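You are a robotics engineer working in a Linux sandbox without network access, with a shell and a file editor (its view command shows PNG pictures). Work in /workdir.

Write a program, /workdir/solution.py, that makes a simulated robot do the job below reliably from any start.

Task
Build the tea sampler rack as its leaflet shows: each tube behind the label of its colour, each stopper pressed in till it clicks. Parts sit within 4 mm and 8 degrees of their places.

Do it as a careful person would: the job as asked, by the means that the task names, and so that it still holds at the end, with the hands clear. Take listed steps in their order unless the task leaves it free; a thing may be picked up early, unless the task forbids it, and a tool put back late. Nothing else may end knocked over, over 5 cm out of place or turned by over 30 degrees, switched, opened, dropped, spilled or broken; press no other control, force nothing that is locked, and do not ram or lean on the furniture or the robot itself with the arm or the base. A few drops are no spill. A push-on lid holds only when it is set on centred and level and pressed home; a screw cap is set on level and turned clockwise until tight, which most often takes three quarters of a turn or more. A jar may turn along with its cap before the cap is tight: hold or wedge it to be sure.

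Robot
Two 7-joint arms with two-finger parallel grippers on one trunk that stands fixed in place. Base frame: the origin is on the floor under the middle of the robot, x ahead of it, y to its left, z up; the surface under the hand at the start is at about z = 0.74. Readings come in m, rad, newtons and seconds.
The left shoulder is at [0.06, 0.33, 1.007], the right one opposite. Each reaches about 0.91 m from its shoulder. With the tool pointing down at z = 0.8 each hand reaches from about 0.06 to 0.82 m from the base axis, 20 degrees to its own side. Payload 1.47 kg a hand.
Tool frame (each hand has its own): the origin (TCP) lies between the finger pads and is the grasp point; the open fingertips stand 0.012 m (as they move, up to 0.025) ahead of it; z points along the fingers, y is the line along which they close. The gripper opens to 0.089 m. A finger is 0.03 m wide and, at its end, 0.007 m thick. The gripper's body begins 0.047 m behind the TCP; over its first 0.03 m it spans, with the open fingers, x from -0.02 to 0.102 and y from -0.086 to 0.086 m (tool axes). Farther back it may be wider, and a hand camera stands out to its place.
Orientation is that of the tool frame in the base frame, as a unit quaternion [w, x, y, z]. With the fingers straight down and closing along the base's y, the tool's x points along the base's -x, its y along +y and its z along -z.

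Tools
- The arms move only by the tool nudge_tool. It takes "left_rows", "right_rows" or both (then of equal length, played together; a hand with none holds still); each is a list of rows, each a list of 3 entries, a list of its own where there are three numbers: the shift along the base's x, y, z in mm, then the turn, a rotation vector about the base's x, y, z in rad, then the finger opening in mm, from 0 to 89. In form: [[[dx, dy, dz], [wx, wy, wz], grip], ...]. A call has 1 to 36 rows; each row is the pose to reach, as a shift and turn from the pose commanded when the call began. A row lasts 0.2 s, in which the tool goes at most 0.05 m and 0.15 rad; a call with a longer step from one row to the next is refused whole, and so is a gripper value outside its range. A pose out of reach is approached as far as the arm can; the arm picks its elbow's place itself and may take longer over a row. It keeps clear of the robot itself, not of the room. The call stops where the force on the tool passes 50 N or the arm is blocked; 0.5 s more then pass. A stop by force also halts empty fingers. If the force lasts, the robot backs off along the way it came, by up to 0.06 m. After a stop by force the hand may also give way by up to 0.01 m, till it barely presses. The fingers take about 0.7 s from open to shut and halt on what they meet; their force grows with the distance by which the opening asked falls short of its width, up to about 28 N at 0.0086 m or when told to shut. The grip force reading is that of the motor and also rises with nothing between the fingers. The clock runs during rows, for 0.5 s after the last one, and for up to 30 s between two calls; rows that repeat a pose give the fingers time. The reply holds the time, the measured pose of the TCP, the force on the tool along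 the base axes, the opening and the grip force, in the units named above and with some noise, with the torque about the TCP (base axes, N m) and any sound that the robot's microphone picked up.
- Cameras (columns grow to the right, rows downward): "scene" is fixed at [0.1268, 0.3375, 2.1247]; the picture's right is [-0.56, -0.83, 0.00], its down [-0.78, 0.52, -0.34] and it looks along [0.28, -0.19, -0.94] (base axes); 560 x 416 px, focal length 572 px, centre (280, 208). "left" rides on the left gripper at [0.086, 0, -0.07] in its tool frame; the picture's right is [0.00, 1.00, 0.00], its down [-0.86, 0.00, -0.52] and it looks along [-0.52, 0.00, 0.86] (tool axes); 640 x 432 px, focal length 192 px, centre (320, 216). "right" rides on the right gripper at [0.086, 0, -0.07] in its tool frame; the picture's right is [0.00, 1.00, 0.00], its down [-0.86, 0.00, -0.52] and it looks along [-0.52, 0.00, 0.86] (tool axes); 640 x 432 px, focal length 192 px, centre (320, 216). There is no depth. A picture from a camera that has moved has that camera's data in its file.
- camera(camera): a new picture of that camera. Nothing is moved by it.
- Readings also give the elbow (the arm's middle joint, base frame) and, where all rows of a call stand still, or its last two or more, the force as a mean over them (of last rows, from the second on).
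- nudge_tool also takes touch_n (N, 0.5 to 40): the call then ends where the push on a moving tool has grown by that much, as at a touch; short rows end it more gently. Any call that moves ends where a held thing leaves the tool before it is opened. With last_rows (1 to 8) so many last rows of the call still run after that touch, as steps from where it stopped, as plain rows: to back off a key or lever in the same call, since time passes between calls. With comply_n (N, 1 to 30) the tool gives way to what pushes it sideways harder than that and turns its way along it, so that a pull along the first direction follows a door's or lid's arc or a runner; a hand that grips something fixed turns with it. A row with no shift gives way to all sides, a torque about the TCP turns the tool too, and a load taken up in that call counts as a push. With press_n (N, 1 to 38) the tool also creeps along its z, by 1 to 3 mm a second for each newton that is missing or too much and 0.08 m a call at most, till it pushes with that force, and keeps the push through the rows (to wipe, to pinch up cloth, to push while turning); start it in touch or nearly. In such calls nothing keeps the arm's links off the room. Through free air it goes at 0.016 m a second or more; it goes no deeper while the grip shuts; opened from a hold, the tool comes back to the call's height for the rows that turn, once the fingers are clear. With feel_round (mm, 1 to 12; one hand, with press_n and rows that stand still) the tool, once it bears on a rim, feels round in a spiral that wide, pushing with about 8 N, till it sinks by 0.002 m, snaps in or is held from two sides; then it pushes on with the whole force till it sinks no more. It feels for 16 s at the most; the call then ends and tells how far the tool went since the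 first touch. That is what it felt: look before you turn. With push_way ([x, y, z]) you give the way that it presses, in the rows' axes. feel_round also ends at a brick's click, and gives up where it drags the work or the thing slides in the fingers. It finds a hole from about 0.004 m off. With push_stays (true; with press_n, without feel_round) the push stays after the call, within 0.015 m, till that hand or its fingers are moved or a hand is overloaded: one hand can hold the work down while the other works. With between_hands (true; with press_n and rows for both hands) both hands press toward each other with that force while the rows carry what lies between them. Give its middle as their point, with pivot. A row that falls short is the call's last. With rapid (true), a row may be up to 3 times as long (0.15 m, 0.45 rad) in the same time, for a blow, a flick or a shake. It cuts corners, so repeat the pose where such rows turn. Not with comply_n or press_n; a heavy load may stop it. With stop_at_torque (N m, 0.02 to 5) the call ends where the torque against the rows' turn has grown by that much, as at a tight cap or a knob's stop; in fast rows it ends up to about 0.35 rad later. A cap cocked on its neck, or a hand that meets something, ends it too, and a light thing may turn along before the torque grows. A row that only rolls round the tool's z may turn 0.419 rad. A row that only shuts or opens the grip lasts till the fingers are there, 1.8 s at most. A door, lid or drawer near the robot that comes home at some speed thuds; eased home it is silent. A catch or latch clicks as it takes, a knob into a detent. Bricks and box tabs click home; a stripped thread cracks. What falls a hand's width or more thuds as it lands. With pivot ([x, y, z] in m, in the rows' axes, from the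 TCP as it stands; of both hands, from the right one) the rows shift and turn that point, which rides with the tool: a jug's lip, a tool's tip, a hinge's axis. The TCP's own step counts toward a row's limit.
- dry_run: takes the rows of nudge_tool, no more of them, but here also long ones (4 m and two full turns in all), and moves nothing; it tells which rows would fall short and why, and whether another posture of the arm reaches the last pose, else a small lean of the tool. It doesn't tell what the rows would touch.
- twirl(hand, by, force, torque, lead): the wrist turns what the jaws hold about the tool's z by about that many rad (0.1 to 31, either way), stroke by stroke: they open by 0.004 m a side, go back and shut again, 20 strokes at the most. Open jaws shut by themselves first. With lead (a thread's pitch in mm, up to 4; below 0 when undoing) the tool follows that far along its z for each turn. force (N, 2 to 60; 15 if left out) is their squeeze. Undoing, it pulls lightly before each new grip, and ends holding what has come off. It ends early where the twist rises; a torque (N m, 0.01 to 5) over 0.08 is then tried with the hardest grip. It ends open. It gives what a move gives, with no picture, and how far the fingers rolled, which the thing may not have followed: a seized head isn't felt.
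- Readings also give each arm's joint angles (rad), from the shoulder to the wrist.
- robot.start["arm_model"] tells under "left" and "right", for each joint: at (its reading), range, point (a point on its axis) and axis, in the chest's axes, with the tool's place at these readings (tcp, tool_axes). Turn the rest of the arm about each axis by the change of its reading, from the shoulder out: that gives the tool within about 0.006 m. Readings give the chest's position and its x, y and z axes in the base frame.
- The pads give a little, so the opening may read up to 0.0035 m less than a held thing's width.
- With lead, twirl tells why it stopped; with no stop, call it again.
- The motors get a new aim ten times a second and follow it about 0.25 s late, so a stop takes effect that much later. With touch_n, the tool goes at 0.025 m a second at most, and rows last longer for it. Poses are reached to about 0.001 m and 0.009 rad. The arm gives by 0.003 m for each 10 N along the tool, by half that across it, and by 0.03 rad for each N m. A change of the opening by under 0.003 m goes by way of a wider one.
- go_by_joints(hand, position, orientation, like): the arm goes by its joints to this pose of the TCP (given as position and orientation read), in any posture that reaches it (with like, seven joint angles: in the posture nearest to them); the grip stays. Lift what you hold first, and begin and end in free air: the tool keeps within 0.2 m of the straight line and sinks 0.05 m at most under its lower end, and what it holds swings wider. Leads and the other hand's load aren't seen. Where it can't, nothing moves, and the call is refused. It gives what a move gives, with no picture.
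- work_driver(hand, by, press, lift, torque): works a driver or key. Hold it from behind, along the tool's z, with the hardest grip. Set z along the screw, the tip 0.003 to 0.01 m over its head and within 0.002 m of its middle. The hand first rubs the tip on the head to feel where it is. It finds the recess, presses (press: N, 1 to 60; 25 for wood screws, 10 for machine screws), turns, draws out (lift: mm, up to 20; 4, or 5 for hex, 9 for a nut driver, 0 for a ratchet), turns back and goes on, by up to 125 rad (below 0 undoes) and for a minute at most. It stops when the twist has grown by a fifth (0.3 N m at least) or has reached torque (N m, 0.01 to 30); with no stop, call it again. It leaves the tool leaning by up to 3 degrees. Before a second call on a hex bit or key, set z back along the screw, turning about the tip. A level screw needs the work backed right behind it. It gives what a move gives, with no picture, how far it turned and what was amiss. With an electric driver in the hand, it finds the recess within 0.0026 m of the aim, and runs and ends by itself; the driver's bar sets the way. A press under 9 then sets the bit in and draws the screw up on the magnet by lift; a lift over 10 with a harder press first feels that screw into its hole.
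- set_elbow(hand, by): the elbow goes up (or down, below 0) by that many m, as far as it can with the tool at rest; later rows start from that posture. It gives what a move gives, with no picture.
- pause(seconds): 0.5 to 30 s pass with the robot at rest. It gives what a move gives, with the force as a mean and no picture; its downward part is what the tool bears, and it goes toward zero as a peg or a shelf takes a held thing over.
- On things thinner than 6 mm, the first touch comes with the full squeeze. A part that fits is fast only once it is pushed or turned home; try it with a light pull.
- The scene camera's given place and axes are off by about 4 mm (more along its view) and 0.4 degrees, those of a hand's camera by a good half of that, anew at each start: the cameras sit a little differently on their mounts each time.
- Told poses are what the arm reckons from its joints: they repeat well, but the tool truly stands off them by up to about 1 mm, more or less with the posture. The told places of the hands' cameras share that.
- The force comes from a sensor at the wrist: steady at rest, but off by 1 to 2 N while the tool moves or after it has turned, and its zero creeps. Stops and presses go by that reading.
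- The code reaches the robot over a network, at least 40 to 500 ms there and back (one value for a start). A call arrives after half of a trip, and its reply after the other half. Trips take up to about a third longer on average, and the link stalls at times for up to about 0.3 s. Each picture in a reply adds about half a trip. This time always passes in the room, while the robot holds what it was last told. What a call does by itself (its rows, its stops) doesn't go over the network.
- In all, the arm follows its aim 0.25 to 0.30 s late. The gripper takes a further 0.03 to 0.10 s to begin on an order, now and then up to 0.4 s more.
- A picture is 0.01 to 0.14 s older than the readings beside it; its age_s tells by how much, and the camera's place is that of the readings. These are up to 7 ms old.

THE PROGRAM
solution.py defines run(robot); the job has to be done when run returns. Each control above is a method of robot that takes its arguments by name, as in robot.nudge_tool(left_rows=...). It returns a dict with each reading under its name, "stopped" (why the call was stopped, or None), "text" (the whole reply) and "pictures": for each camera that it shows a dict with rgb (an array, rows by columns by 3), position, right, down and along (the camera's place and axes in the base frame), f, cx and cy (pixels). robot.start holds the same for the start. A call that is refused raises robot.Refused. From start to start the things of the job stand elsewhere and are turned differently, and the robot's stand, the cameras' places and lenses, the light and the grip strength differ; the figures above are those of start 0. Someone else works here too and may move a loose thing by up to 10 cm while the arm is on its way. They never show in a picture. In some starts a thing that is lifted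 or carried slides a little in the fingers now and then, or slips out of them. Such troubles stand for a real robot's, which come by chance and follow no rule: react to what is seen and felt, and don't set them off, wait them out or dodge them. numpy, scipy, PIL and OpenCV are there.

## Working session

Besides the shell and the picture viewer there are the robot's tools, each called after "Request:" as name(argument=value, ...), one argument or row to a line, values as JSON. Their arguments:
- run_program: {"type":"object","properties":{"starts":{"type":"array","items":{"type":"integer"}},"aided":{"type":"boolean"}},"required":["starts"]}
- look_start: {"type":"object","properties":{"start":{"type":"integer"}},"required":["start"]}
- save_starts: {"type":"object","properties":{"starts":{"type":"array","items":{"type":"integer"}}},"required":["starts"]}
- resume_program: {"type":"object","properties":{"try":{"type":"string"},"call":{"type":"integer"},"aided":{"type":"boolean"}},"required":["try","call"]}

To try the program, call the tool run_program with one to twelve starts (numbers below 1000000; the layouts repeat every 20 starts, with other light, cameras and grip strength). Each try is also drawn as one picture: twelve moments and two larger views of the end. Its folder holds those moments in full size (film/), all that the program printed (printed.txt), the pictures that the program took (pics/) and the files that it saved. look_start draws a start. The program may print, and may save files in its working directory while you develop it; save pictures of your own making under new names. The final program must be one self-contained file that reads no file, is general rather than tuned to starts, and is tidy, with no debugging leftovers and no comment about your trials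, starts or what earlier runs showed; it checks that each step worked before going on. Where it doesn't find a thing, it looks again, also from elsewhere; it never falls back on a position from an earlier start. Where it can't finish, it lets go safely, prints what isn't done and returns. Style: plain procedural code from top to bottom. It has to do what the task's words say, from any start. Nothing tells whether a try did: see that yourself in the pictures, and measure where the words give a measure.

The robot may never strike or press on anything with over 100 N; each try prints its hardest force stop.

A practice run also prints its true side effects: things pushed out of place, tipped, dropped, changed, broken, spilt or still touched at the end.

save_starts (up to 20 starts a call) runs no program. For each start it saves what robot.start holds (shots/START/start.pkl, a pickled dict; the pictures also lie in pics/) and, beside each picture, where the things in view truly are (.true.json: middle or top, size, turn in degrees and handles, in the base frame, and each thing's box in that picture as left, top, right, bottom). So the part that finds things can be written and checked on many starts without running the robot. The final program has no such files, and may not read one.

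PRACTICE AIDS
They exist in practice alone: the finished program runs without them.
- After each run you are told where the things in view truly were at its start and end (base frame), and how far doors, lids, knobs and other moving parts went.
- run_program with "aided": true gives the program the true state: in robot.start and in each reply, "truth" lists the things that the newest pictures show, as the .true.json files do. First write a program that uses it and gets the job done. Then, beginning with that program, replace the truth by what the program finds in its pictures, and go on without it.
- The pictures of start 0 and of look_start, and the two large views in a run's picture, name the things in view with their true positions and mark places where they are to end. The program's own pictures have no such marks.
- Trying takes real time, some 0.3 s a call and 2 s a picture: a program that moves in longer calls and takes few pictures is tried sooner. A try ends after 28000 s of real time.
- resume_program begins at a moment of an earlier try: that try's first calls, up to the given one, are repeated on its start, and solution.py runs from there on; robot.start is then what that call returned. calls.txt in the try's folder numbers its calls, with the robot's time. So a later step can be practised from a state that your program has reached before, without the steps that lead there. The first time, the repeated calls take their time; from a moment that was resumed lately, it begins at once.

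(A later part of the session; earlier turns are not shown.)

Request:
run_program(
  starts=[7,11,18,5,19,8],
  aided=true,
)

```text
start 7: the program ran to its end; ended at 67 s after 44 calls; force stops 0; side effects: none; picture: runs/005_start7/film.png
truly, at the start (base frame, m): slate rack foot middle [0.343, -0.094, 0.751], turned -86.0 degrees; rack post middle [0.255, -0.279, 0.779], turned -126.0 degrees; rack post middle [0.244, -0.342, 0.779], turned -71.0 degrees; rack rail middle [0.525, -0.138, 0.745], turned 83.0 degrees; red sample tube middle [0.494, 0.048, 0.803], turned -115.0 degrees; cream sample tube middle [0.456, 0.099, 0.803], turned -115.0 degrees; green sample tube middle [0.519, 0.103, 0.803], turned -115.0 degrees; yellow sample tube middle [0.481, 0.153, 0.803], turned -115.0 degrees; blue sample tube middle [0.544, 0.157, 0.803], turned -115.0 degrees; tube stopper middle [0.302, -0.291, 0.752], turned 6.0 degrees; tube stopper middle [0.521, -0.344, 0.752], turned -95.0 degrees; tube stopper middle [0.321, -0.338, 0.752], turned -93.0 degrees; tube stopper middle [0.452, -0.316, 0.752], turned -111.0 degrees; tube stopper middle [0.398, -0.325, 0.752], turned -127.0 degrees; filling block middle [0.494, 0.114, 0.754], turned -115.0 degrees; leaflet middle [0.681, -0.27, 0.873], turned 90.0 degrees
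truly, at the end (base frame, m): slate rack foot middle [0.343, -0.094, 0.751], turned -86.0 degrees; rack post middle [0.255, -0.279, 0.779], turned -126.0 degrees; rack post middle [0.244, -0.342, 0.779], turned -71.0 degrees; rack rail middle [0.525, -0.138, 0.745], turned 83.0 degrees; red sample tube middle [0.494, 0.048, 0.803], turned -115.0 degrees; cream sample tube middle [0.456, 0.099, 0.803], turned -115.0 degrees; green sample tube middle [0.519, 0.103, 0.803], turned -115.0 degrees; yellow sample tube middle [0.481, 0.153, 0.803], turned -115.0 degrees; blue sample tube middle [0.544, 0.157, 0.803], turned -115.0 degrees; tube stopper middle [0.302, -0.291, 0.752], turned 6.0 degrees; tube stopper middle [0.521, -0.344, 0.752], turned -95.0 degrees; tube stopper middle [0.321, -0.338, 0.752], turned -93.0 degrees; tube stopper middle [0.452, -0.316, 0.752], turned -111.0 degrees; tube stopper middle [0.398, -0.325, 0.752], turned -127.0 degrees; leaflet middle [0.681, -0.27, 0.873], turned 90.0 degrees; filling block middle [0.494, 0.114, 0.754], turned -115.0 degrees
8, 0.136, 0.279, 1.876, -0.042, 1.133, -1.634] dt 2.7 []
left [ 0.339 -0.034  0.9  ] rel 2.53 err [0.4 0.2 0.2] [0.003 0.    0.001] [0.693, 0.047, 0.225, 2.19, -0.014, 0.908, -0.597] dt 2.6 []
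left [0.507 0.141 0.97 ] rel 1.53 err [-0.6 -0.5 -0.2] [-0.001  0.002 -0.   ] [0.417, 0.051, -0.016, 1.972, 0.003, 1.121, -1.607] dt 3.1 []
left [0.456 0.099 0.905] rel 1.66 err [-0.6 -1.2 -0.2] [-0.001  0.002  0.002] [0.48, 0.038, 0.051, 2.185, 0.002, 0.922, -1.477] dt 2.4 []
left [0.456 0.099 0.852] rel 1.66 err [ 0.  -0.3 -0.2] [-0.002  0.003  0.002] [0.475, 0.127, 0.054, 2.246, -0.005, 0.77, -1.475] dt 2.0 []
left [0.544 0.157 0.905] rel 1.48 err [ 0.   0.1 -0.2] [-0.002  0.003  0.002] [0.358, 0.211, -0.017, 1.963, 0.007, 0.969, -1.669] dt 2.5 []
left [0.544 0.157 0.852] rel 1.48 err [-0.2  0.2  0.3] [-0.002  0.006  0.002] [0.405, 0.288, -0.068, 2.023, 0.03, 0.834, -1.684] dt 1.3 []
left [0.36 0.42 1.06] rel 0.50 err [-0.7 -0.4 -0.3] [ 0.    -0.006  0.003] [0.15, -0.614, -0.325, 2.293, -0.187, 1.435, -2.44] dt 4.2 []
right [ 0.356 -0.141  0.9  ] rel 0.27 err [-0.3  0.2 -0.1] [-0.     0.    -0.002] [0.339, -0.319, 0.225, 2.562, 0.091, 0.894, -2.937] dt 2.6 []
right [ 0.35  -0.101  0.97 ] rel 1.47 err [-0.2  0.3 -0.2] [-0.001  0.003 -0.01 ] [0.183, -0.374, 0.438, 2.368, 0.173, 1.122, -1.81] dt 2.7 []
right [ 0.336 -0.054  0.9  ] rel 2.69 err [-0.6 -0.  -0.4] [ 0.004  0.001 -0.004] [0.009, -0.243, 0.757, 2.433, 0.216, 0.897, -0.618] dt 2.8 []
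right [ 0.255 -0.279  0.865] rel 1.70 err [-0.2 -0.4  0.1] [-0.     0.003 -0.002] [0.11, -0.963, 0.175, 3.056, 0.164, 1.049, -1.566] dt 3.2 []
right [ 0.255 -0.279  0.8  ] rel 1.70 err [-0.3  0.   0. ] [-0.005  0.004 -0.006] [0.08, -0.717, 0.295, 3.159, 0.297, 0.705, -1.614] dt 1.3 []
right [ 0.244 -0.342  0.865] rel 1.70 err [-0.4 -0.1 -0.9] [-0.001  0.002 -0.005] [-0.168, -1.082, 0.131, 3.101, 0.126, 1.124, -1.534] dt 2.6 []
right [ 0.244 -0.342  0.8  ] rel 1.70 err [-0.3 -0.2 -0.1] [ 0.     0.003 -0.001] [0.738, -1.456, -1.236, 3.115, -1.23, 1.466, -0.663] dt 2.5 []
right [ 0.521 -0.344  0.85 ] rel 0.50 err [-0.1  0.8 -0.1] [-0.002 -0.001  0.002] [1.803, -1.307, -1.452, 2.129, -1.288, 1.532, -1.812] dt 4.3 []
right [ 0.521 -0.344  0.772] rel 0.50 err [-0.3  0.7 -0.3] [-0.004  0.001  0.002] [1.822, -1.384, -1.623, 2.161, -1.443, 1.428, -1.787] dt 1.2 []
right [ 0.525 -0.138  0.89 ] rel 2.08 err [-0.3 -0.6 -0.5] [ 0.    -0.    -0.001] [2.32, -1.025, -1.555, 1.95, -1.051, 1.391, -0.365] dt 4.1 []
real time 83 s, began 21:01:11

start 11: the program ran to its end; ended at 67 s after 42 calls; force stops 0; side effects: none; picture: runs/005_start11/film.png
truly, at the start (base frame, m): slate rack foot middle [0.382, 0.308, 0.751], turned 92.0 degrees; rack post middle [0.485, -0.072, 0.779], turned -128.0 degrees; rack post middle [0.41, -0.072, 0.779], turned -125.0 degrees; rack rail middle [0.555, 0.134, 0.745], turned -55.0 degrees; red sample tube middle [0.611, 0.332, 0.803], turned -63.0 degrees; cream sample tube middle [0.548, 0.333, 0.803], turned -63.0 degrees; green sample tube middle [0.584, 0.385, 0.803], turned -63.0 degrees; yellow sample tube middle [0.521, 0.387, 0.803], turned -63.0 degrees; blue sample tube middle [0.557, 0.439, 0.803],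 turned -63.0 degrees; tube stopper middle [0.635, -0.129, 0.752], turned -90.0 degrees; tube stopper middle [0.479, -0.125, 0.752], turned -54.0 degrees; tube stopper middle [0.441, -0.259, 0.752], turned -82.0 degrees; tube stopper middle [0.527, -0.199, 0.752], turned -88.0 degrees; tube stopper middle [0.493, -0.266, 0.752], turned -95.0 degrees; leaflet middle [0.781, -0.12, 0.873], turned 90.0 degrees; filling block middle [0.559, 0.373, 0.754], turned -63.0 degrees
truly, at the end (base frame, m): slate rack foot middle [0.382, 0.308, 0.751], turned 92.0 degrees; rack post middle [0.485, -0.072, 0.779], turned -128.0 degrees; rack post middle [0.41, -0.072, 0.779], turned -125.0 degrees; rack rail middle [0.555, 0.134, 0.745], turned -55.0 degrees; red sample tube middle [0.611, 0.332, 0.803], turned -63.0 degrees; cream sample tube middle [0.548, 0.333, 0.803], turned -63.0 degrees; green sample tube middle [0.584, 0.385, 0.803], turned -63.0 degrees; yellow sample tube middle [0.521, 0.387, 0.803], turned -63.0 degrees; blue sample tube middle [0.557, 0.439, 0.803], turned -63.0 degrees; tube stopper middle [0.635, -0.129, 0.752], turned -90.0 degrees; tube stopper middle [0.479, -0.125, 0.752], turned -54.0 degrees; tube stopper middle [0.441, -0.259, 0.752], turned -82.0 degrees; tube stopper middle [0.493, -0.266, 0.752], turned -95.0 degrees; filling block middle [0.559, 0.373, 0.754], turned -63.0 degrees; leaflet middle [0.781, -0.12, 0.873], turned 90.0 degrees; leaflet middle [0.777, 0.414, 0.873], turned -92.0 degrees
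6 -0.     0.003] [0.97, -0.735, -0.766, 2.478, -0.511, 1.281, -1.197] dt 3.3 []
left [0.376 0.264 0.9  ] rel 2.74 err [-0.1  0.  -0.5] [ 0.005  0.003 -0.002] [0.819, -0.496, -0.595, 2.637, -0.335, 0.958, -0.131] dt 3.4 []
left [0.545 0.4   0.97 ] rel 1.90 err [ 0.1 -0.1 -0.1] [-0.001  0.005 -0.003] [0.902, 0.154, -1.1, 1.943, 0.15, 1.138, -1.358] dt 2.8 []
left [0.548 0.333 0.905] rel 2.04 err [ 0.3  0.4 -0.2] [ 0.     0.004 -0.002] [0.963, 0.246, -1.025, 2.059, 0.255, 0.972, -1.295] dt 2.8 []
left [0.548 0.333 0.852] rel 2.04 err [-0.1  0.1  0.1] [-0.001  0.006 -0.002] [0.88, 0.351, -0.93, 2.114, 0.374, 0.853, -1.375] dt 1.9 []
left [0.557 0.439 0.905] rel 1.83 err [-0.4  0.3 -0.8] [-0.001  0.006 -0.002] [0.714, 0.349, -1.018, 1.972, 0.349, 1.012, -1.567] dt 3.1 []
left [0.557 0.439 0.852] rel 1.83 err [-0.2  0.1 -0.2] [ 0.001  0.006 -0.003] [0.639, 0.438, -0.925, 2.025, 0.445, 0.899, -1.63] dt 1.9 []
left [0.36 0.42 1.06] rel 0.50 err [-0.2 -0.2 -0.3] [-0.002 -0.001 -0.003] [0.716, -0.81, -0.674, 2.264, -0.468, 1.564, -2.136] dt 5.1 []
right [0.348 0.281 0.9  ] rel 0.43 err [-0.2 -0.3 -1.1] [-0.001  0.004  0.001] [0.934, 0.845, 0.354, 1.037, -0.269, 1.306, -2.595] dt 4.6 []
right [0.363 0.251 0.97 ] rel 1.49 err [ 0.1 -0.3 -0.2] [ 0.004 -0.001  0.002] [0.974, 0.7, 0.199, 1.051, -0.129, 1.398, -1.599] dt 3.4 []
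right [0.384 0.248 0.9  ] rel 2.56 err [-0.3  0.1  0. ] [-0.001 -0.001  0.001] [1.072, 0.747, -0.019, 1.159, 0.01, 1.236, -0.592] dt 3.3 []
right [ 0.485 -0.072  0.865] rel 0.50 err [-0.2 -0.3 -0.3] [ 0.002 -0.002 -0.004] [0.447, 0.216, 0.103, 2.086, -0.028, 0.84, -2.618] dt 5.1 []
right [ 0.485 -0.072  0.8  ] rel 0.50 err [ 0.2  0.1 -0.2] [ 0.002 -0.002 -0.004] [0.497, 0.339, 0.049, 2.129, -0.024, 0.672, -2.62] dt 2.1 []
right [ 0.41  -0.072  0.865] rel 0.50 err [-0.2 -0.3 -0.6] [ 0.004 -0.002 -0.001] [0.511, 0.03, 0.122, 2.328, -0.002, 0.782, -2.641] dt 3.1 []
right [ 0.41  -0.072  0.8  ] rel 0.50 err [-0.3  0.  -0.2] [ 0.004 -0.002  0.001] [0.51, 0.173, 0.124, 2.375, -0.035, 0.593, -2.616] dt 1.9 []
right [ 0.635 -0.129  0.85 ] rel 0.50 err [-0.4 -0.1 -0.6] [0.    0.006 0.006] [0.354, 0.586, -0.024, 1.573, 0.019, 0.988, -2.66] dt 4.1 []
right [ 0.635 -0.129  0.772] rel 0.50 err [ 0.  -0.2 -0.4] [ 0.002  0.002 -0.005] [0.372, 0.709, -0.045, 1.614, 0.044, 0.82, -2.667] dt 2.0 []
right [0.554 0.133 0.89 ] rel 1.71 err [-0.1  0.3 -0.2] [-0.004  0.002 -0.002] [0.794, 0.838, -0.073, 1.037, 0.056, 1.274, -1.45] dt 4.3 []
real time 85 s, began 21:01:41

start 18: the program ran to its end; ended at 62 s after 42 calls; force stops 0; side effects: none; picture: runs/005_start18/film.png
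truly, at the start (base frame, m): slate rack foot middle [0.495, -0.048, 0.751], turned -134.0 degrees; rack post middle [0.451, -0.212, 0.779], turned -62.0 degrees; rack post middle [0.496, -0.268, 0.779], turned -126.0 degrees; rack rail middle [0.68, -0.026, 0.745], turned -89.0 degrees; red sample tube middle [0.687, 0.164, 0.803], turned -98.0 degrees; cream sample tube middle [0.636, 0.201, 0.803], turned -98.0 degrees; green sample tube middle [0.695, 0.223, 0.803], turned -98.0 degrees; yellow sample tube middle [0.644, 0.26, 0.803], turned -98.0 degrees; blue sample tube middle [0.704, 0.282, 0.803], turned -98.0 degrees; tube stopper middle [0.613, -0.207, 0.752], turned -82.0 degrees; tube stopper middle [0.673, -0.19, 0.752], turned 86.0 degrees; tube stopper middle [0.454, -0.357, 0.752], turned -1.0 degrees; tube stopper middle [0.69, -0.279, 0.752], turned -68.0 degrees; tube stopper middle [0.573, -0.259, 0.752], turned -53.0 degrees; filling block middle [0.668, 0.227, 0.754], turned -98.0 degrees
truly, at the end (base frame, m): slate rack foot middle [0.495, -0.048, 0.751], turned -134.0 degrees; rack post middle [0.451, -0.212, 0.779], turned -62.0 degrees; rack post middle [0.496, -0.268, 0.779], turned -126.0 degrees; rack rail middle [0.68, -0.026, 0.745], turned -89.0 degrees; red sample tube middle [0.687, 0.164, 0.803], turned -98.0 degrees; cream sample tube middle [0.636, 0.201, 0.803], turned -98.0 degrees; green sample tube middle [0.695, 0.223, 0.803], turned -98.0 degrees; yellow sample tube middle [0.644, 0.26, 0.803], turned -98.0 degrees; blue sample tube middle [0.704, 0.282, 0.803], turned -98.0 degrees; tube stopper middle [0.613, -0.207, 0.752], turned -82.0 degrees; tube stopper middle [0.673, -0.19, 0.752], turned 86.0 degrees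; tube stopper middle [0.454, -0.357, 0.752], turned -1.0 degrees; tube stopper middle [0.69, -0.279, 0.752], turned -68.0 degrees; tube stopper middle [0.573, -0.259, 0.752], turned -53.0 degrees; leaflet middle [0.831, -0.22, 0.873], turned 90.0 degrees; filling block middle [0.668, 0.227, 0.754], turned -98.0 degrees
3, 0.026, 1.559, -0.012, 1.218, -1.649] dt 3.1 []
left [ 0.527 -0.003  0.9  ] rel 2.50 err [ 0.2 -0.2  0.1] [0.002 0.003 0.004] [0.763, 0.412, -0.169, 1.7, 0.079, 1.042, -0.686] dt 3.0 []
left [0.672 0.257 0.97 ] rel 1.55 err [ 0.5 -0.3  0.8] [-0.003  0.    -0.   ] [0.293, 0.527, -0.244, 1.33, 0.127, 1.3, -1.662] dt 2.9 []
left [0.636 0.201 0.905] rel 1.65 err [ 0. -1.  0.] [-0.    -0.003  0.002] [0.393, 0.464, -0.209, 1.611, 0.106, 1.077, -1.553] dt 2.6 []
left [0.636 0.201 0.852] rel 1.65 err [-0.1  0.  -0.5] [-0.     0.     0.002] [0.38, 0.527, -0.192, 1.674, 0.117, 0.951, -1.562] dt 1.7 []
left [0.704 0.282 0.905] rel 1.51 err [-0.1 -0.5  0.1] [-0.    -0.003  0.002] [0.234, 0.679, -0.236, 1.276, 0.159, 1.204, -1.717] dt 2.8 []
left [0.704 0.282 0.852] rel 1.51 err [ 0.  -0.8  0.4] [-0.     0.     0.002] [0.229, 0.726, -0.218, 1.349, 0.164, 1.082, -1.723] dt 1.7 []
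left [0.36 0.42 1.06] rel 0.50 err [-0.6 -0.9  0.1] [ 0.003 -0.003 -0.001] [0.15, -0.613, -0.319, 2.29, -0.187, 1.436, -2.442] dt 4.8 []
right [ 0.47  -0.082  0.9  ] rel 0.37 err [-0.  -0.1 -0.2] [ 0.004  0.004 -0.003] [2.505, -0.318, -1.89, 2.1, -0.363, 0.972, -2.505] dt 3.2 []
right [ 0.501 -0.056  0.97 ] rel 1.48 err [ 0.8 -0.2  0.1] [ 0.004  0.    -0.002] [2.733, -0.312, -2.063, 1.824, -0.293, 1.18, -1.45] dt 3.1 []
right [ 0.525 -0.021  0.9  ] rel 2.61 err [ 0.5 -0.2 -0.7] [-0.004 -0.    -0.004] [2.896, -0.592, -2.122, 1.744, -0.559, 1.127, -0.162] dt 3.0 []
right [ 0.451 -0.212  0.865] rel 0.50 err [-0.3 -0.1  0.1] [-0.002 -0.002 -0.001] [1.861, -0.757, -1.456, 2.353, -0.878, 1.098, -1.984] dt 5.2 []
right [ 0.451 -0.212  0.8  ] rel 0.50 err [-0.3  0.4 -0.1] [-0.002 -0.002 -0.001] [2.005, -0.761, -1.698, 2.388, -1.011, 0.944, -1.922] dt 1.6 []
right [ 0.496 -0.268  0.865] rel 0.50 err [ 0.4 -0.4  0.2] [ 0.002  0.002 -0.005] [1.848, -0.761, -1.566, 2.234, -0.874, 1.11, -2.004] dt 2.9 []
right [ 0.496 -0.268  0.8  ] rel 0.50 err [ 0.   0.3 -0.9] [ 0.003  0.004 -0.005] [1.972, -0.803, -1.775, 2.269, -1.009, 0.977, -1.939] dt 1.7 []
right [ 0.69  -0.279  0.85 ] rel 0.50 err [-0.1 -0.3 -0.3] [-0.001  0.006 -0.006] [2.517, -1.038, -1.993, 1.374, -0.942, 1.326, -2.166] dt 3.6 []
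right [ 0.69  -0.279  0.772] rel 0.50 err [ 0.2 -0.4 -0.4] [ 0.002  0.002 -0.004] [2.524, -1.147, -2.059, 1.417, -1.038, 1.201, -2.128] dt 1.7 []
right [ 0.668 -0.032  0.89 ] rel 2.01 err [0.4 0.3 0. ] [-0.004  0.001 -0.003] [3.058, -1.265, -1.703, 0.963, -1.246, 1.642, -0.716] dt 4.4 []
real time 77 s, began 21:01:09

start 5: the program ran to its end; ended at 70 s after 42 calls; force stops 0; side effects: none; picture: runs/005_start5/film.png
truly, at the start (base frame, m): slate rack foot middle [0.391, 0.014, 0.751], turned 124.0 degrees; rack post middle [0.37, -0.167, 0.779], turned -92.0 degrees; rack post middle [0.283, -0.231, 0.779], turned -66.0 degrees; rack rail middle [0.534, 0.304, 0.745], turned 87.0 degrees; red sample tube middle [0.44, 0.271, 0.803], turned -56.0 degrees; cream sample tube middle [0.376, 0.265, 0.803], turned -56.0 degrees; green sample tube middle [0.406, 0.321, 0.803], turned -56.0 degrees; yellow sample tube middle [0.343, 0.315, 0.803], turned -56.0 degrees; blue sample tube middle [0.373, 0.371, 0.803], turned -56.0 degrees; tube stopper middle [0.555, -0.146, 0.752], turned -69.0 degrees; tube stopper middle [0.373, -0.257, 0.752], turned -113.0 degrees; tube stopper middle [0.547, -0.328, 0.752], turned -98.0 degrees; tube stopper middle [0.482, -0.181, 0.752], turned -94.0 degrees; tube stopper middle [0.54, -0.203, 0.752], turned -95.0 degrees; filling block middle [0.383, 0.306, 0.754], turned -56.0 degrees; leaflet middle [0.731, -0.17, 0.873], turned 90.0 degrees
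truly, at the end (base frame, m): slate rack foot middle [0.391, 0.014, 0.751], turned 124.0 degrees; rack post middle [0.37, -0.167, 0.779], turned -92.0 degrees; rack post middle [0.283, -0.231, 0.779], turned -66.0 degrees; rack rail middle [0.534, 0.304, 0.745], turned 87.0 degrees; red sample tube middle [0.44, 0.271, 0.803], turned -56.0 degrees; cream sample tube middle [0.376, 0.265, 0.803], turned -56.0 degrees; green sample tube middle [0.406, 0.321, 0.803], turned -56.0 degrees; yellow sample tube middle [0.343, 0.315, 0.803], turned -56.0 degrees; blue sample tube middle [0.373, 0.371, 0.803], turned -56.0 degrees; tube stopper middle [0.503, -0.122, 0.752], turned -73.0 degrees; tube stopper middle [0.373, -0.257, 0.752], turned -113.0 degrees; tube stopper middle [0.547, -0.328, 0.752], turned -98.0 degrees; tube stopper middle [0.482, -0.181, 0.752], turned -94.0 degrees; tube stopper middle [0.54, -0.203, 0.752], turned -95.0 degrees; filling block middle [0.383, 0.306, 0.754], turned -56.0 degrees; leaflet middle [0.729, 0.28, 0.873], turned -92.0 degrees
[0.796, -0.037, -0.052, 2.075, -0.005, 1.103, -1.66] dt 3.3 []
left [ 0.416 -0.018  0.9  ] rel 2.61 err [ 0.2 -0.2 -0.6] [-0.001 -0.002  0.004] [0.817, 0.166, -0.045, 2.04, 0.009, 0.932, -0.534] dt 3.3 []
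left [0.366 0.331 0.97 ] rel 2.16 err [-0.8  0.3 -0.4] [-0.001 -0.002 -0.004] [0.459, -0.63, -0.396, 2.55, -0.248, 1.192, -0.754] dt 3.5 []
left [0.376 0.265 0.905] rel 2.37 err [-0.3  0.  -0.1] [ 0.001 -0.003 -0.004] [0.545, -0.454, -0.332, 2.642, -0.18, 0.937, -0.63] dt 2.9 []
left [0.376 0.265 0.852] rel 2.37 err [ 0.1 -0.2  0.3] [ 0.002 -0.001 -0.004] [0.548, -0.332, -0.358, 2.719, -0.173, 0.742, -0.646] dt 2.0 []
left [0.373 0.371 0.905] rel 2.03 err [ 0.  -0.2  0.4] [ 0.003 -0.004 -0.005] [0.408, -0.525, -0.522, 2.655, -0.309, 0.972, -0.857] dt 3.1 []
left [0.373 0.371 0.852] rel 2.03 err [-0.1 -0.2  0.4] [ 0.002 -0.001 -0.004] [0.419, -0.398, -0.576, 2.737, -0.311, 0.768, -0.874] dt 1.9 []
left [0.36 0.42 1.06] rel 0.50 err [ 0.1 -0.5  0.3] [-0.002 -0.001  0.003] [0.663, -0.778, -0.646, 2.264, -0.436, 1.546, -2.166] dt 5.3 []
right [0.372 0.059 0.9  ] rel 0.49 err [-0.7  0.6  0. ] [ 0.    -0.002 -0.   ] [1.326, 0.187, -0.45, 2.035, 0.099, 0.939, -2.721] dt 3.8 []
right [0.399 0.008 0.97 ] rel 1.48 err [0.2 0.2 0. ] [ 0.003 -0.003 -0.003] [1.293, 0.028, -0.515, 2.004, 0.016, 1.108, -1.672] dt 3.3 []
right [ 0.417 -0.037  0.9  ] rel 2.48 err [ 0.7 -0.6 -0.3] [-0.004  0.005 -0.006] [1.216, 0.066, -0.538, 2.176, 0.042, 0.915, -0.688] dt 3.3 []
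right [ 0.37  -0.167  0.865] rel 0.50 err [-0.1  0.  -0.4] [-0.002  0.004 -0.002] [1.241, -0.328, -0.764, 2.604, -0.312, 0.808, -2.4] dt 5.5 []
right [ 0.37  -0.167  0.8  ] rel 0.50 err [-0.1 -0.3 -0.2] [-0.002  0.006 -0.002] [1.323, -0.091, -0.859, 2.669, -0.133, 0.543, -2.543] dt 1.9 []
right [ 0.283 -0.231  0.865] rel 1.70 err [0.1 0.1 0. ] [ 0.001  0.002 -0.   ] [0.784, -0.742, -0.412, 2.93, -0.34, 0.939, -1.18] dt 4.7 []
right [ 0.283 -0.231  0.8  ] rel 1.70 err [ 0.  -0.4 -0.5] [ 0.001  0.004 -0.   ] [0.784, -0.49, -0.482, 3.014, -0.387, 0.609, -1.183] dt 1.9 []
right [ 0.555 -0.146  0.85 ] rel 0.50 err [-0.2 -0.2  0.4] [-0.002 -0.006 -0.002] [0.967, 0.408, -0.663, 1.963, 0.319, 0.873, -2.861] dt 4.7 []
right [ 0.555 -0.146  0.772] rel 0.50 err [ 0.5 -0.1  0.8] [-0.004  0.    -0.002] [0.904, 0.569, -0.581, 1.983, 0.459, 0.724, -2.951] dt 1.8 []
right [0.466 0.213 0.89 ] rel 2.55 err [0.1 0.3 0.1] [0.002 0.004 0.   ] [1.274, 0.932, -0.67, 1.021, 0.539, 1.346, -0.819] dt 5.2 []
real time 83 s, began 21:01:11

start 19: the program ran to its end; ended at 56 s after 42 calls; force stops 0; side effects: none; picture: runs/005_start19/film.png
truly, at the start (base frame, m): slate rack foot middle [0.331, -0.01, 0.751], turned 31.0 degrees; rack post middle [0.248, -0.166, 0.779], turned -99.0 degrees; rack post middle [0.345, -0.159, 0.779], turned -86.0 degrees; rack rail middle [0.522, 0.118, 0.745], turned 85.0 degrees; red sample tube middle [0.367, 0.181, 0.803], turned -83.0 degrees; cream sample tube middle [0.307, 0.203, 0.803], turned -83.0 degrees; green sample tube middle [0.359, 0.24, 0.803], turned -83.0 degrees; yellow sample tube middle [0.3, 0.263, 0.803], turned -83.0 degrees; blue sample tube middle [0.351, 0.3, 0.803], turned -83.0 degrees;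 tube stopper middle [0.528, -0.124, 0.752], turned -71.0 degrees; tube stopper middle [0.402, -0.209, 0.752], turned -74.0 degrees; tube stopper middle [0.284, -0.326, 0.752], turned -100.0 degrees; tube stopper middle [0.389, -0.261, 0.752], turned -99.0 degrees; tube stopper middle [0.513, -0.229, 0.752], turned -101.0 degrees; filling block middle [0.331, 0.237, 0.754], turned -83.0 degrees; leaflet middle [0.681, -0.17, 0.873], turned 90.0 degrees
truly, at the end (base frame, m): slate rack foot middle [0.331, -0.01, 0.751], turned 31.0 degrees; rack post middle [0.248, -0.166, 0.779], turned -99.0 degrees; rack post middle [0.345, -0.159, 0.779], turned -86.0 degrees; rack rail middle [0.522, 0.118, 0.745], turned 85.0 degrees; red sample tube middle [0.367, 0.181, 0.803], turned -83.0 degrees; cream sample tube middle [0.307, 0.203, 0.803], turned -83.0 degrees; green sample tube middle [0.359, 0.24, 0.803], turned -83.0 degrees; yellow sample tube middle [0.3, 0.263, 0.803], turned -83.0 degrees; blue sample tube middle [0.351, 0.3, 0.803], turned -83.0 degrees; tube stopper middle [0.528, -0.124, 0.752], turned -71.0 degrees; tube stopper middle [0.402, -0.209, 0.752], turned -74.0 degrees; tube stopper middle [0.284, -0.326, 0.752], turned -100.0 degrees; tube stopper middle [0.389, -0.261, 0.752], turned -99.0 degrees; tube stopper middle [0.513, -0.229, 0.752], turned -101.0 degrees; leaflet middle [0.707, 0.274, 0.873], turned -92.0 degrees; filling block middle [0.331, 0.237, 0.754], turned -83.0 degrees
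59, 0.003, 1.093, -1.67] dt 2.8 []
left [ 0.287 -0.026  0.9  ] rel 2.71 err [-0.5 -0.5  0.3] [-0.002  0.001  0.   ] [0.86, -0.072, 0.143, 2.325, 0.016, 0.888, -0.449] dt 3.0 []
left [0.327 0.267 0.97 ] rel 1.93 err [-0.8  0.2  0. ] [-0.002  0.004 -0.003] [0.607, -0.74, -0.312, 2.625, -0.216, 1.243, -1.007] dt 2.7 []
left [0.307 0.203 0.905] rel 2.17 err [-0.3 -0.4 -0.2] [ 0.001  0.004 -0.003] [0.689, -0.625, -0.211, 2.768, -0.145, 0.998, -0.853] dt 2.4 []
left [0.307 0.203 0.852] rel 2.17 err [-0.2  0.1  0. ] [ 0.002  0.006 -0.003] [0.686, -0.501, -0.234, 2.857, -0.155, 0.785, -0.859] dt 1.5 []
left [0.351 0.3   0.905] rel 1.80 err [-0.2  0.2 -0.3] [ 0.    -0.003 -0.002] [0.527, -0.6, -0.415, 2.726, -0.276, 0.993, -1.119] dt 2.6 []
left [0.351 0.3   0.852] rel 1.80 err [ 0.4 -0.1  0.4] [-0.    -0.    -0.002] [0.531, -0.471, -0.461, 2.808, -0.29, 0.782, -1.127] dt 1.4 []
left [0.36 0.42 1.06] rel 0.50 err [-0.2  0.1  0. ] [ 0.002 -0.004 -0.001] [0.641, -0.771, -0.634, 2.269, -0.428, 1.538, -2.18] dt 4.1 []
right [0.383 0.02  0.9  ] rel 0.36 err [-0.5  0.  -0.2] [-0.002 -0.     0.002] [1.724, 0.162, -0.927, 2.122, 0.159, 0.927, -2.902] dt 3.2 []
right [ 0.339 -0.016  0.97 ] rel 1.48 err [ 0.6 -0.9  0.1] [ 0.001 -0.003 -0.003] [1.745, -0.257, -0.84, 2.208, -0.213, 1.112, -1.489] dt 2.8 []
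right [ 0.287 -0.046  0.9  ] rel 2.63 err [ 0.6 -0.4  0.3] [-0.003  0.003 -0.002] [1.525, -0.323, -0.613, 2.515, -0.232, 0.911, -0.326] dt 2.9 []
right [ 0.248 -0.166  0.865] rel 1.70 err [-0.2 -0.2  0.3] [ 0.002  0.004 -0.003] [1.382, -0.836, -0.721, 2.892, -0.604, 1.033, -0.965] dt 3.4 []
right [ 0.248 -0.166  0.8  ] rel 1.70 err [ 0.1 -0.6 -0.2] [-0.001  0.003 -0.003] [1.422, -0.588, -0.892, 2.967, -0.721, 0.712, -0.946] dt 1.5 []
right [ 0.345 -0.159  0.865] rel 0.50 err [ 0.2 -1.  -0.2] [ 0.002  0.002 -0.   ] [1.733, -0.763, -1.171, 2.615, -0.815, 1.059, -2.011] dt 3.8 []
right [ 0.345 -0.159  0.8  ] rel 0.50 err [-0.1 -0.4 -0.1] [-0.     0.004 -0.   ] [1.895, -0.644, -1.452, 2.662, -0.939, 0.829, -1.963] dt 1.4 []
right [ 0.528 -0.124  0.85 ] rel 0.50 err [ 0.2 -0.9 -0.6] [ 0.004 -0.    -0.003] [2.454, -0.73, -1.873, 1.988, -0.812, 1.065, -2.094] dt 3.5 []
right [ 0.528 -0.124  0.772] rel 0.50 err [-0.3  0.3 -0.1] [ 0.004  0.002 -0.001] [2.557, -0.85, -2.035, 2.007, -0.97, 0.944, -2.011] dt 1.4 []
right [0.522 0.118 0.89 ] rel 2.43 err [  1.3 -37.2  10.1] [0.004 0.004 0.237] [3.058, -1.197, -1.627, 1.375, -1.189, 1.588, -0.436] dt 4.1 []
real time 74 s, began 21:01:41

start 8: the program ran to its end; ended at 54 s after 42 calls; force stops 0; side effects: none; picture: runs/005_start8/film.png
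truly, at the start (base frame, m): slate rack foot middle [0.454, -0.099, 0.751], turned -104.0 degrees; rack post middle [0.342, -0.321, 0.779], turned -93.0 degrees; rack post middle [0.451, -0.304, 0.779], turned -113.0 degrees; rack rail middle [0.28, -0.16, 0.745], turned 92.0 degrees; red sample tube middle [0.39, 0.135, 0.803], turned -113.0 degrees; cream sample tube middle [0.35, 0.185, 0.803], turned -113.0 degrees; green sample tube middle [0.414, 0.191, 0.803], turned -113.0 degrees; yellow sample tube middle [0.374, 0.24, 0.803], turned -113.0 degrees; blue sample tube middle [0.437, 0.246, 0.803], turned -113.0 degrees; tube stopper middle [0.404, -0.283, 0.752], turned 49.0 degrees; tube stopper middle [0.29, -0.34, 0.752], turned -117.0 degrees; tube stopper middle [0.359, -0.376, 0.752], turned -97.0 degrees; tube stopper middle [0.412, -0.4, 0.752], turned -83.0 degrees; tube stopper middle [0.516, -0.321, 0.752], turned -94.0 degrees; filling block middle [0.388, 0.201, 0.754], turned -113.0 degrees; leaflet middle [0.681, -0.32, 0.873], turned 90.0 degrees
truly, at the end (base frame, m): slate rack foot middle [0.454, -0.099, 0.751], turned -104.0 degrees; rack post middle [0.342, -0.321, 0.779], turned -93.0 degrees; rack post middle [0.451, -0.304, 0.779], turned -113.0 degrees; rack rail middle [0.28, -0.16, 0.745], turned 92.0 degrees; red sample tube middle [0.39, 0.135, 0.803], turned -113.0 degrees; cream sample tube middle [0.35, 0.185, 0.803], turned -113.0 degrees; green sample tube middle [0.414, 0.191, 0.803], turned -113.0 degrees; yellow sample tube middle [0.374, 0.24, 0.803], turned -113.0 degrees; blue sample tube middle [0.437, 0.246, 0.803], turned -113.0 degrees; tube stopper middle [0.404, -0.283, 0.752], turned 49.0 degrees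; tube stopper middle [0.29, -0.34, 0.752], turned -117.0 degrees; tube stopper middle [0.359, -0.376, 0.752], turned -97.0 degrees; tube stopper middle [0.412, -0.4, 0.752], turned -83.0 degrees; tube stopper middle [0.516, -0.321, 0.752], turned -94.0 degrees; filling block middle [0.388, 0.201, 0.754], turned -113.0 degrees; leaflet middle [0.681, -0.32, 0.873], turned 90.0 degrees
384, -0.031, 1.531, 0.016, 1.223, -1.669] dt 2.7 []
left [ 0.464 -0.041  0.9  ] rel 2.51 err [ 0.2  0.2 -0.2] [0.001 0.002 0.004] [0.892, 0.33, -0.168, 1.82, 0.065, 1.0, -0.668] dt 2.9 []
left [0.4   0.229 0.97 ] rel 1.46 err [-0.6  0.6 -0.5] [ 0.002 -0.003 -0.002] [0.724, -0.428, -0.387, 2.419, -0.178, 1.127, -1.529] dt 2.6 []
left [0.35  0.185 0.905] rel 1.63 err [ 0.2 -0.3 -0.4] [ 0.004 -0.002 -0.   ] [0.764, -0.438, -0.29, 2.635, -0.157, 0.935, -1.379] dt 2.3 []
left [0.35  0.185 0.852] rel 1.63 err [ 0.2 -0.7  0. ] [ 0.001 -0.002 -0.   ] [0.768, -0.318, -0.316, 2.714, -0.147, 0.737, -1.396] dt 1.4 []
left [0.437 0.246 0.905] rel 1.39 err [-0.4  0.   0.1] [ 0.001 -0.002 -0.   ] [0.695, -0.223, -0.464, 2.442, -0.127, 0.902, -1.653] dt 2.5 []
left [0.437 0.246 0.852] rel 1.39 err [ 0.  -0.4  0.3] [-0.  0. -0.] [0.7, -0.106, -0.482, 2.51, -0.075, 0.728, -1.696] dt 1.3 []
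left [0.36 0.42 1.06] rel 0.50 err [-0.1  0.1  0.2] [-0.002 -0.001  0.003] [0.511, -0.712, -0.564, 2.274, -0.358, 1.501, -2.253] dt 3.6 []
right [ 0.452 -0.146  0.9  ] rel 0.31 err [-0.4 -0.6  0.5] [-0.004 -0.     0.002] [1.44, -0.07, -0.991, 2.286, -0.079, 0.897, -2.775] dt 2.6 []
right [ 0.46  -0.107  0.97 ] rel 1.48 err [-0.9 -0.2  0.6] [-0.    -0.004  0.   ] [1.36, -0.068, -0.831, 2.082, -0.059, 1.101, -1.616] dt 2.8 []
right [ 0.461 -0.059  0.9  ] rel 2.66 err [-0.4 -0.4  0.1] [-0.003 -0.002 -0.004] [1.468, 0.194, -0.909, 2.093, 0.185, 0.937, -0.611] dt 2.7 []
right [ 0.342 -0.321  0.865] rel 0.50 err [-0.5 -0.7 -0.1] [ 0.003  0.003 -0.   ] [1.052, -0.929, -1.031, 2.765, -0.846, 1.152, -1.974] dt 4.5 []
right [ 0.342 -0.321  0.8  ] rel 0.50 err [-0.5 -0.2  0.3] [ 0.003  0.003 -0.   ] [1.152, -0.773, -1.29, 2.82, -1.016, 0.904, -1.922] dt 1.4 []
right [ 0.451 -0.304  0.865] rel 0.50 err [ 0.1 -0.7  0.1] [ 0.004 -0.001 -0.002] [1.518, -0.641, -1.393, 2.423, -0.764, 1.005, -2.063] dt 2.7 []
right [ 0.451 -0.304  0.8  ] rel 0.50 err [-0.3 -0.4  0.1] [ 0.004 -0.001 -0.002] [1.721, -0.602, -1.688, 2.464, -0.876, 0.817, -2.011] dt 1.4 []
right [ 0.516 -0.321  0.85 ] rel 0.50 err [ 0.   0.3 -0.8] [0.003 0.003 0.006] [1.84, -0.632, -1.723, 2.206, -0.771, 0.988, -2.093] dt 2.7 []
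right [ 0.516 -0.321  0.772] rel 0.50 err [-0.3  0.5 -0.3] [ 0.002  0.001 -0.002] [2.016, -0.731, -1.974, 2.225, -0.955, 0.848, -1.981] dt 1.4 []
right [ 0.28 -0.16  0.89] rel 2.19 err [-0.5 -0.5  0.4] [ 0.003  0.    -0.004] [1.21, -0.684, -0.555, 2.787, -0.407, 0.998, -0.613] dt 3.9 []
real time 70 s, began 21:01:11
```

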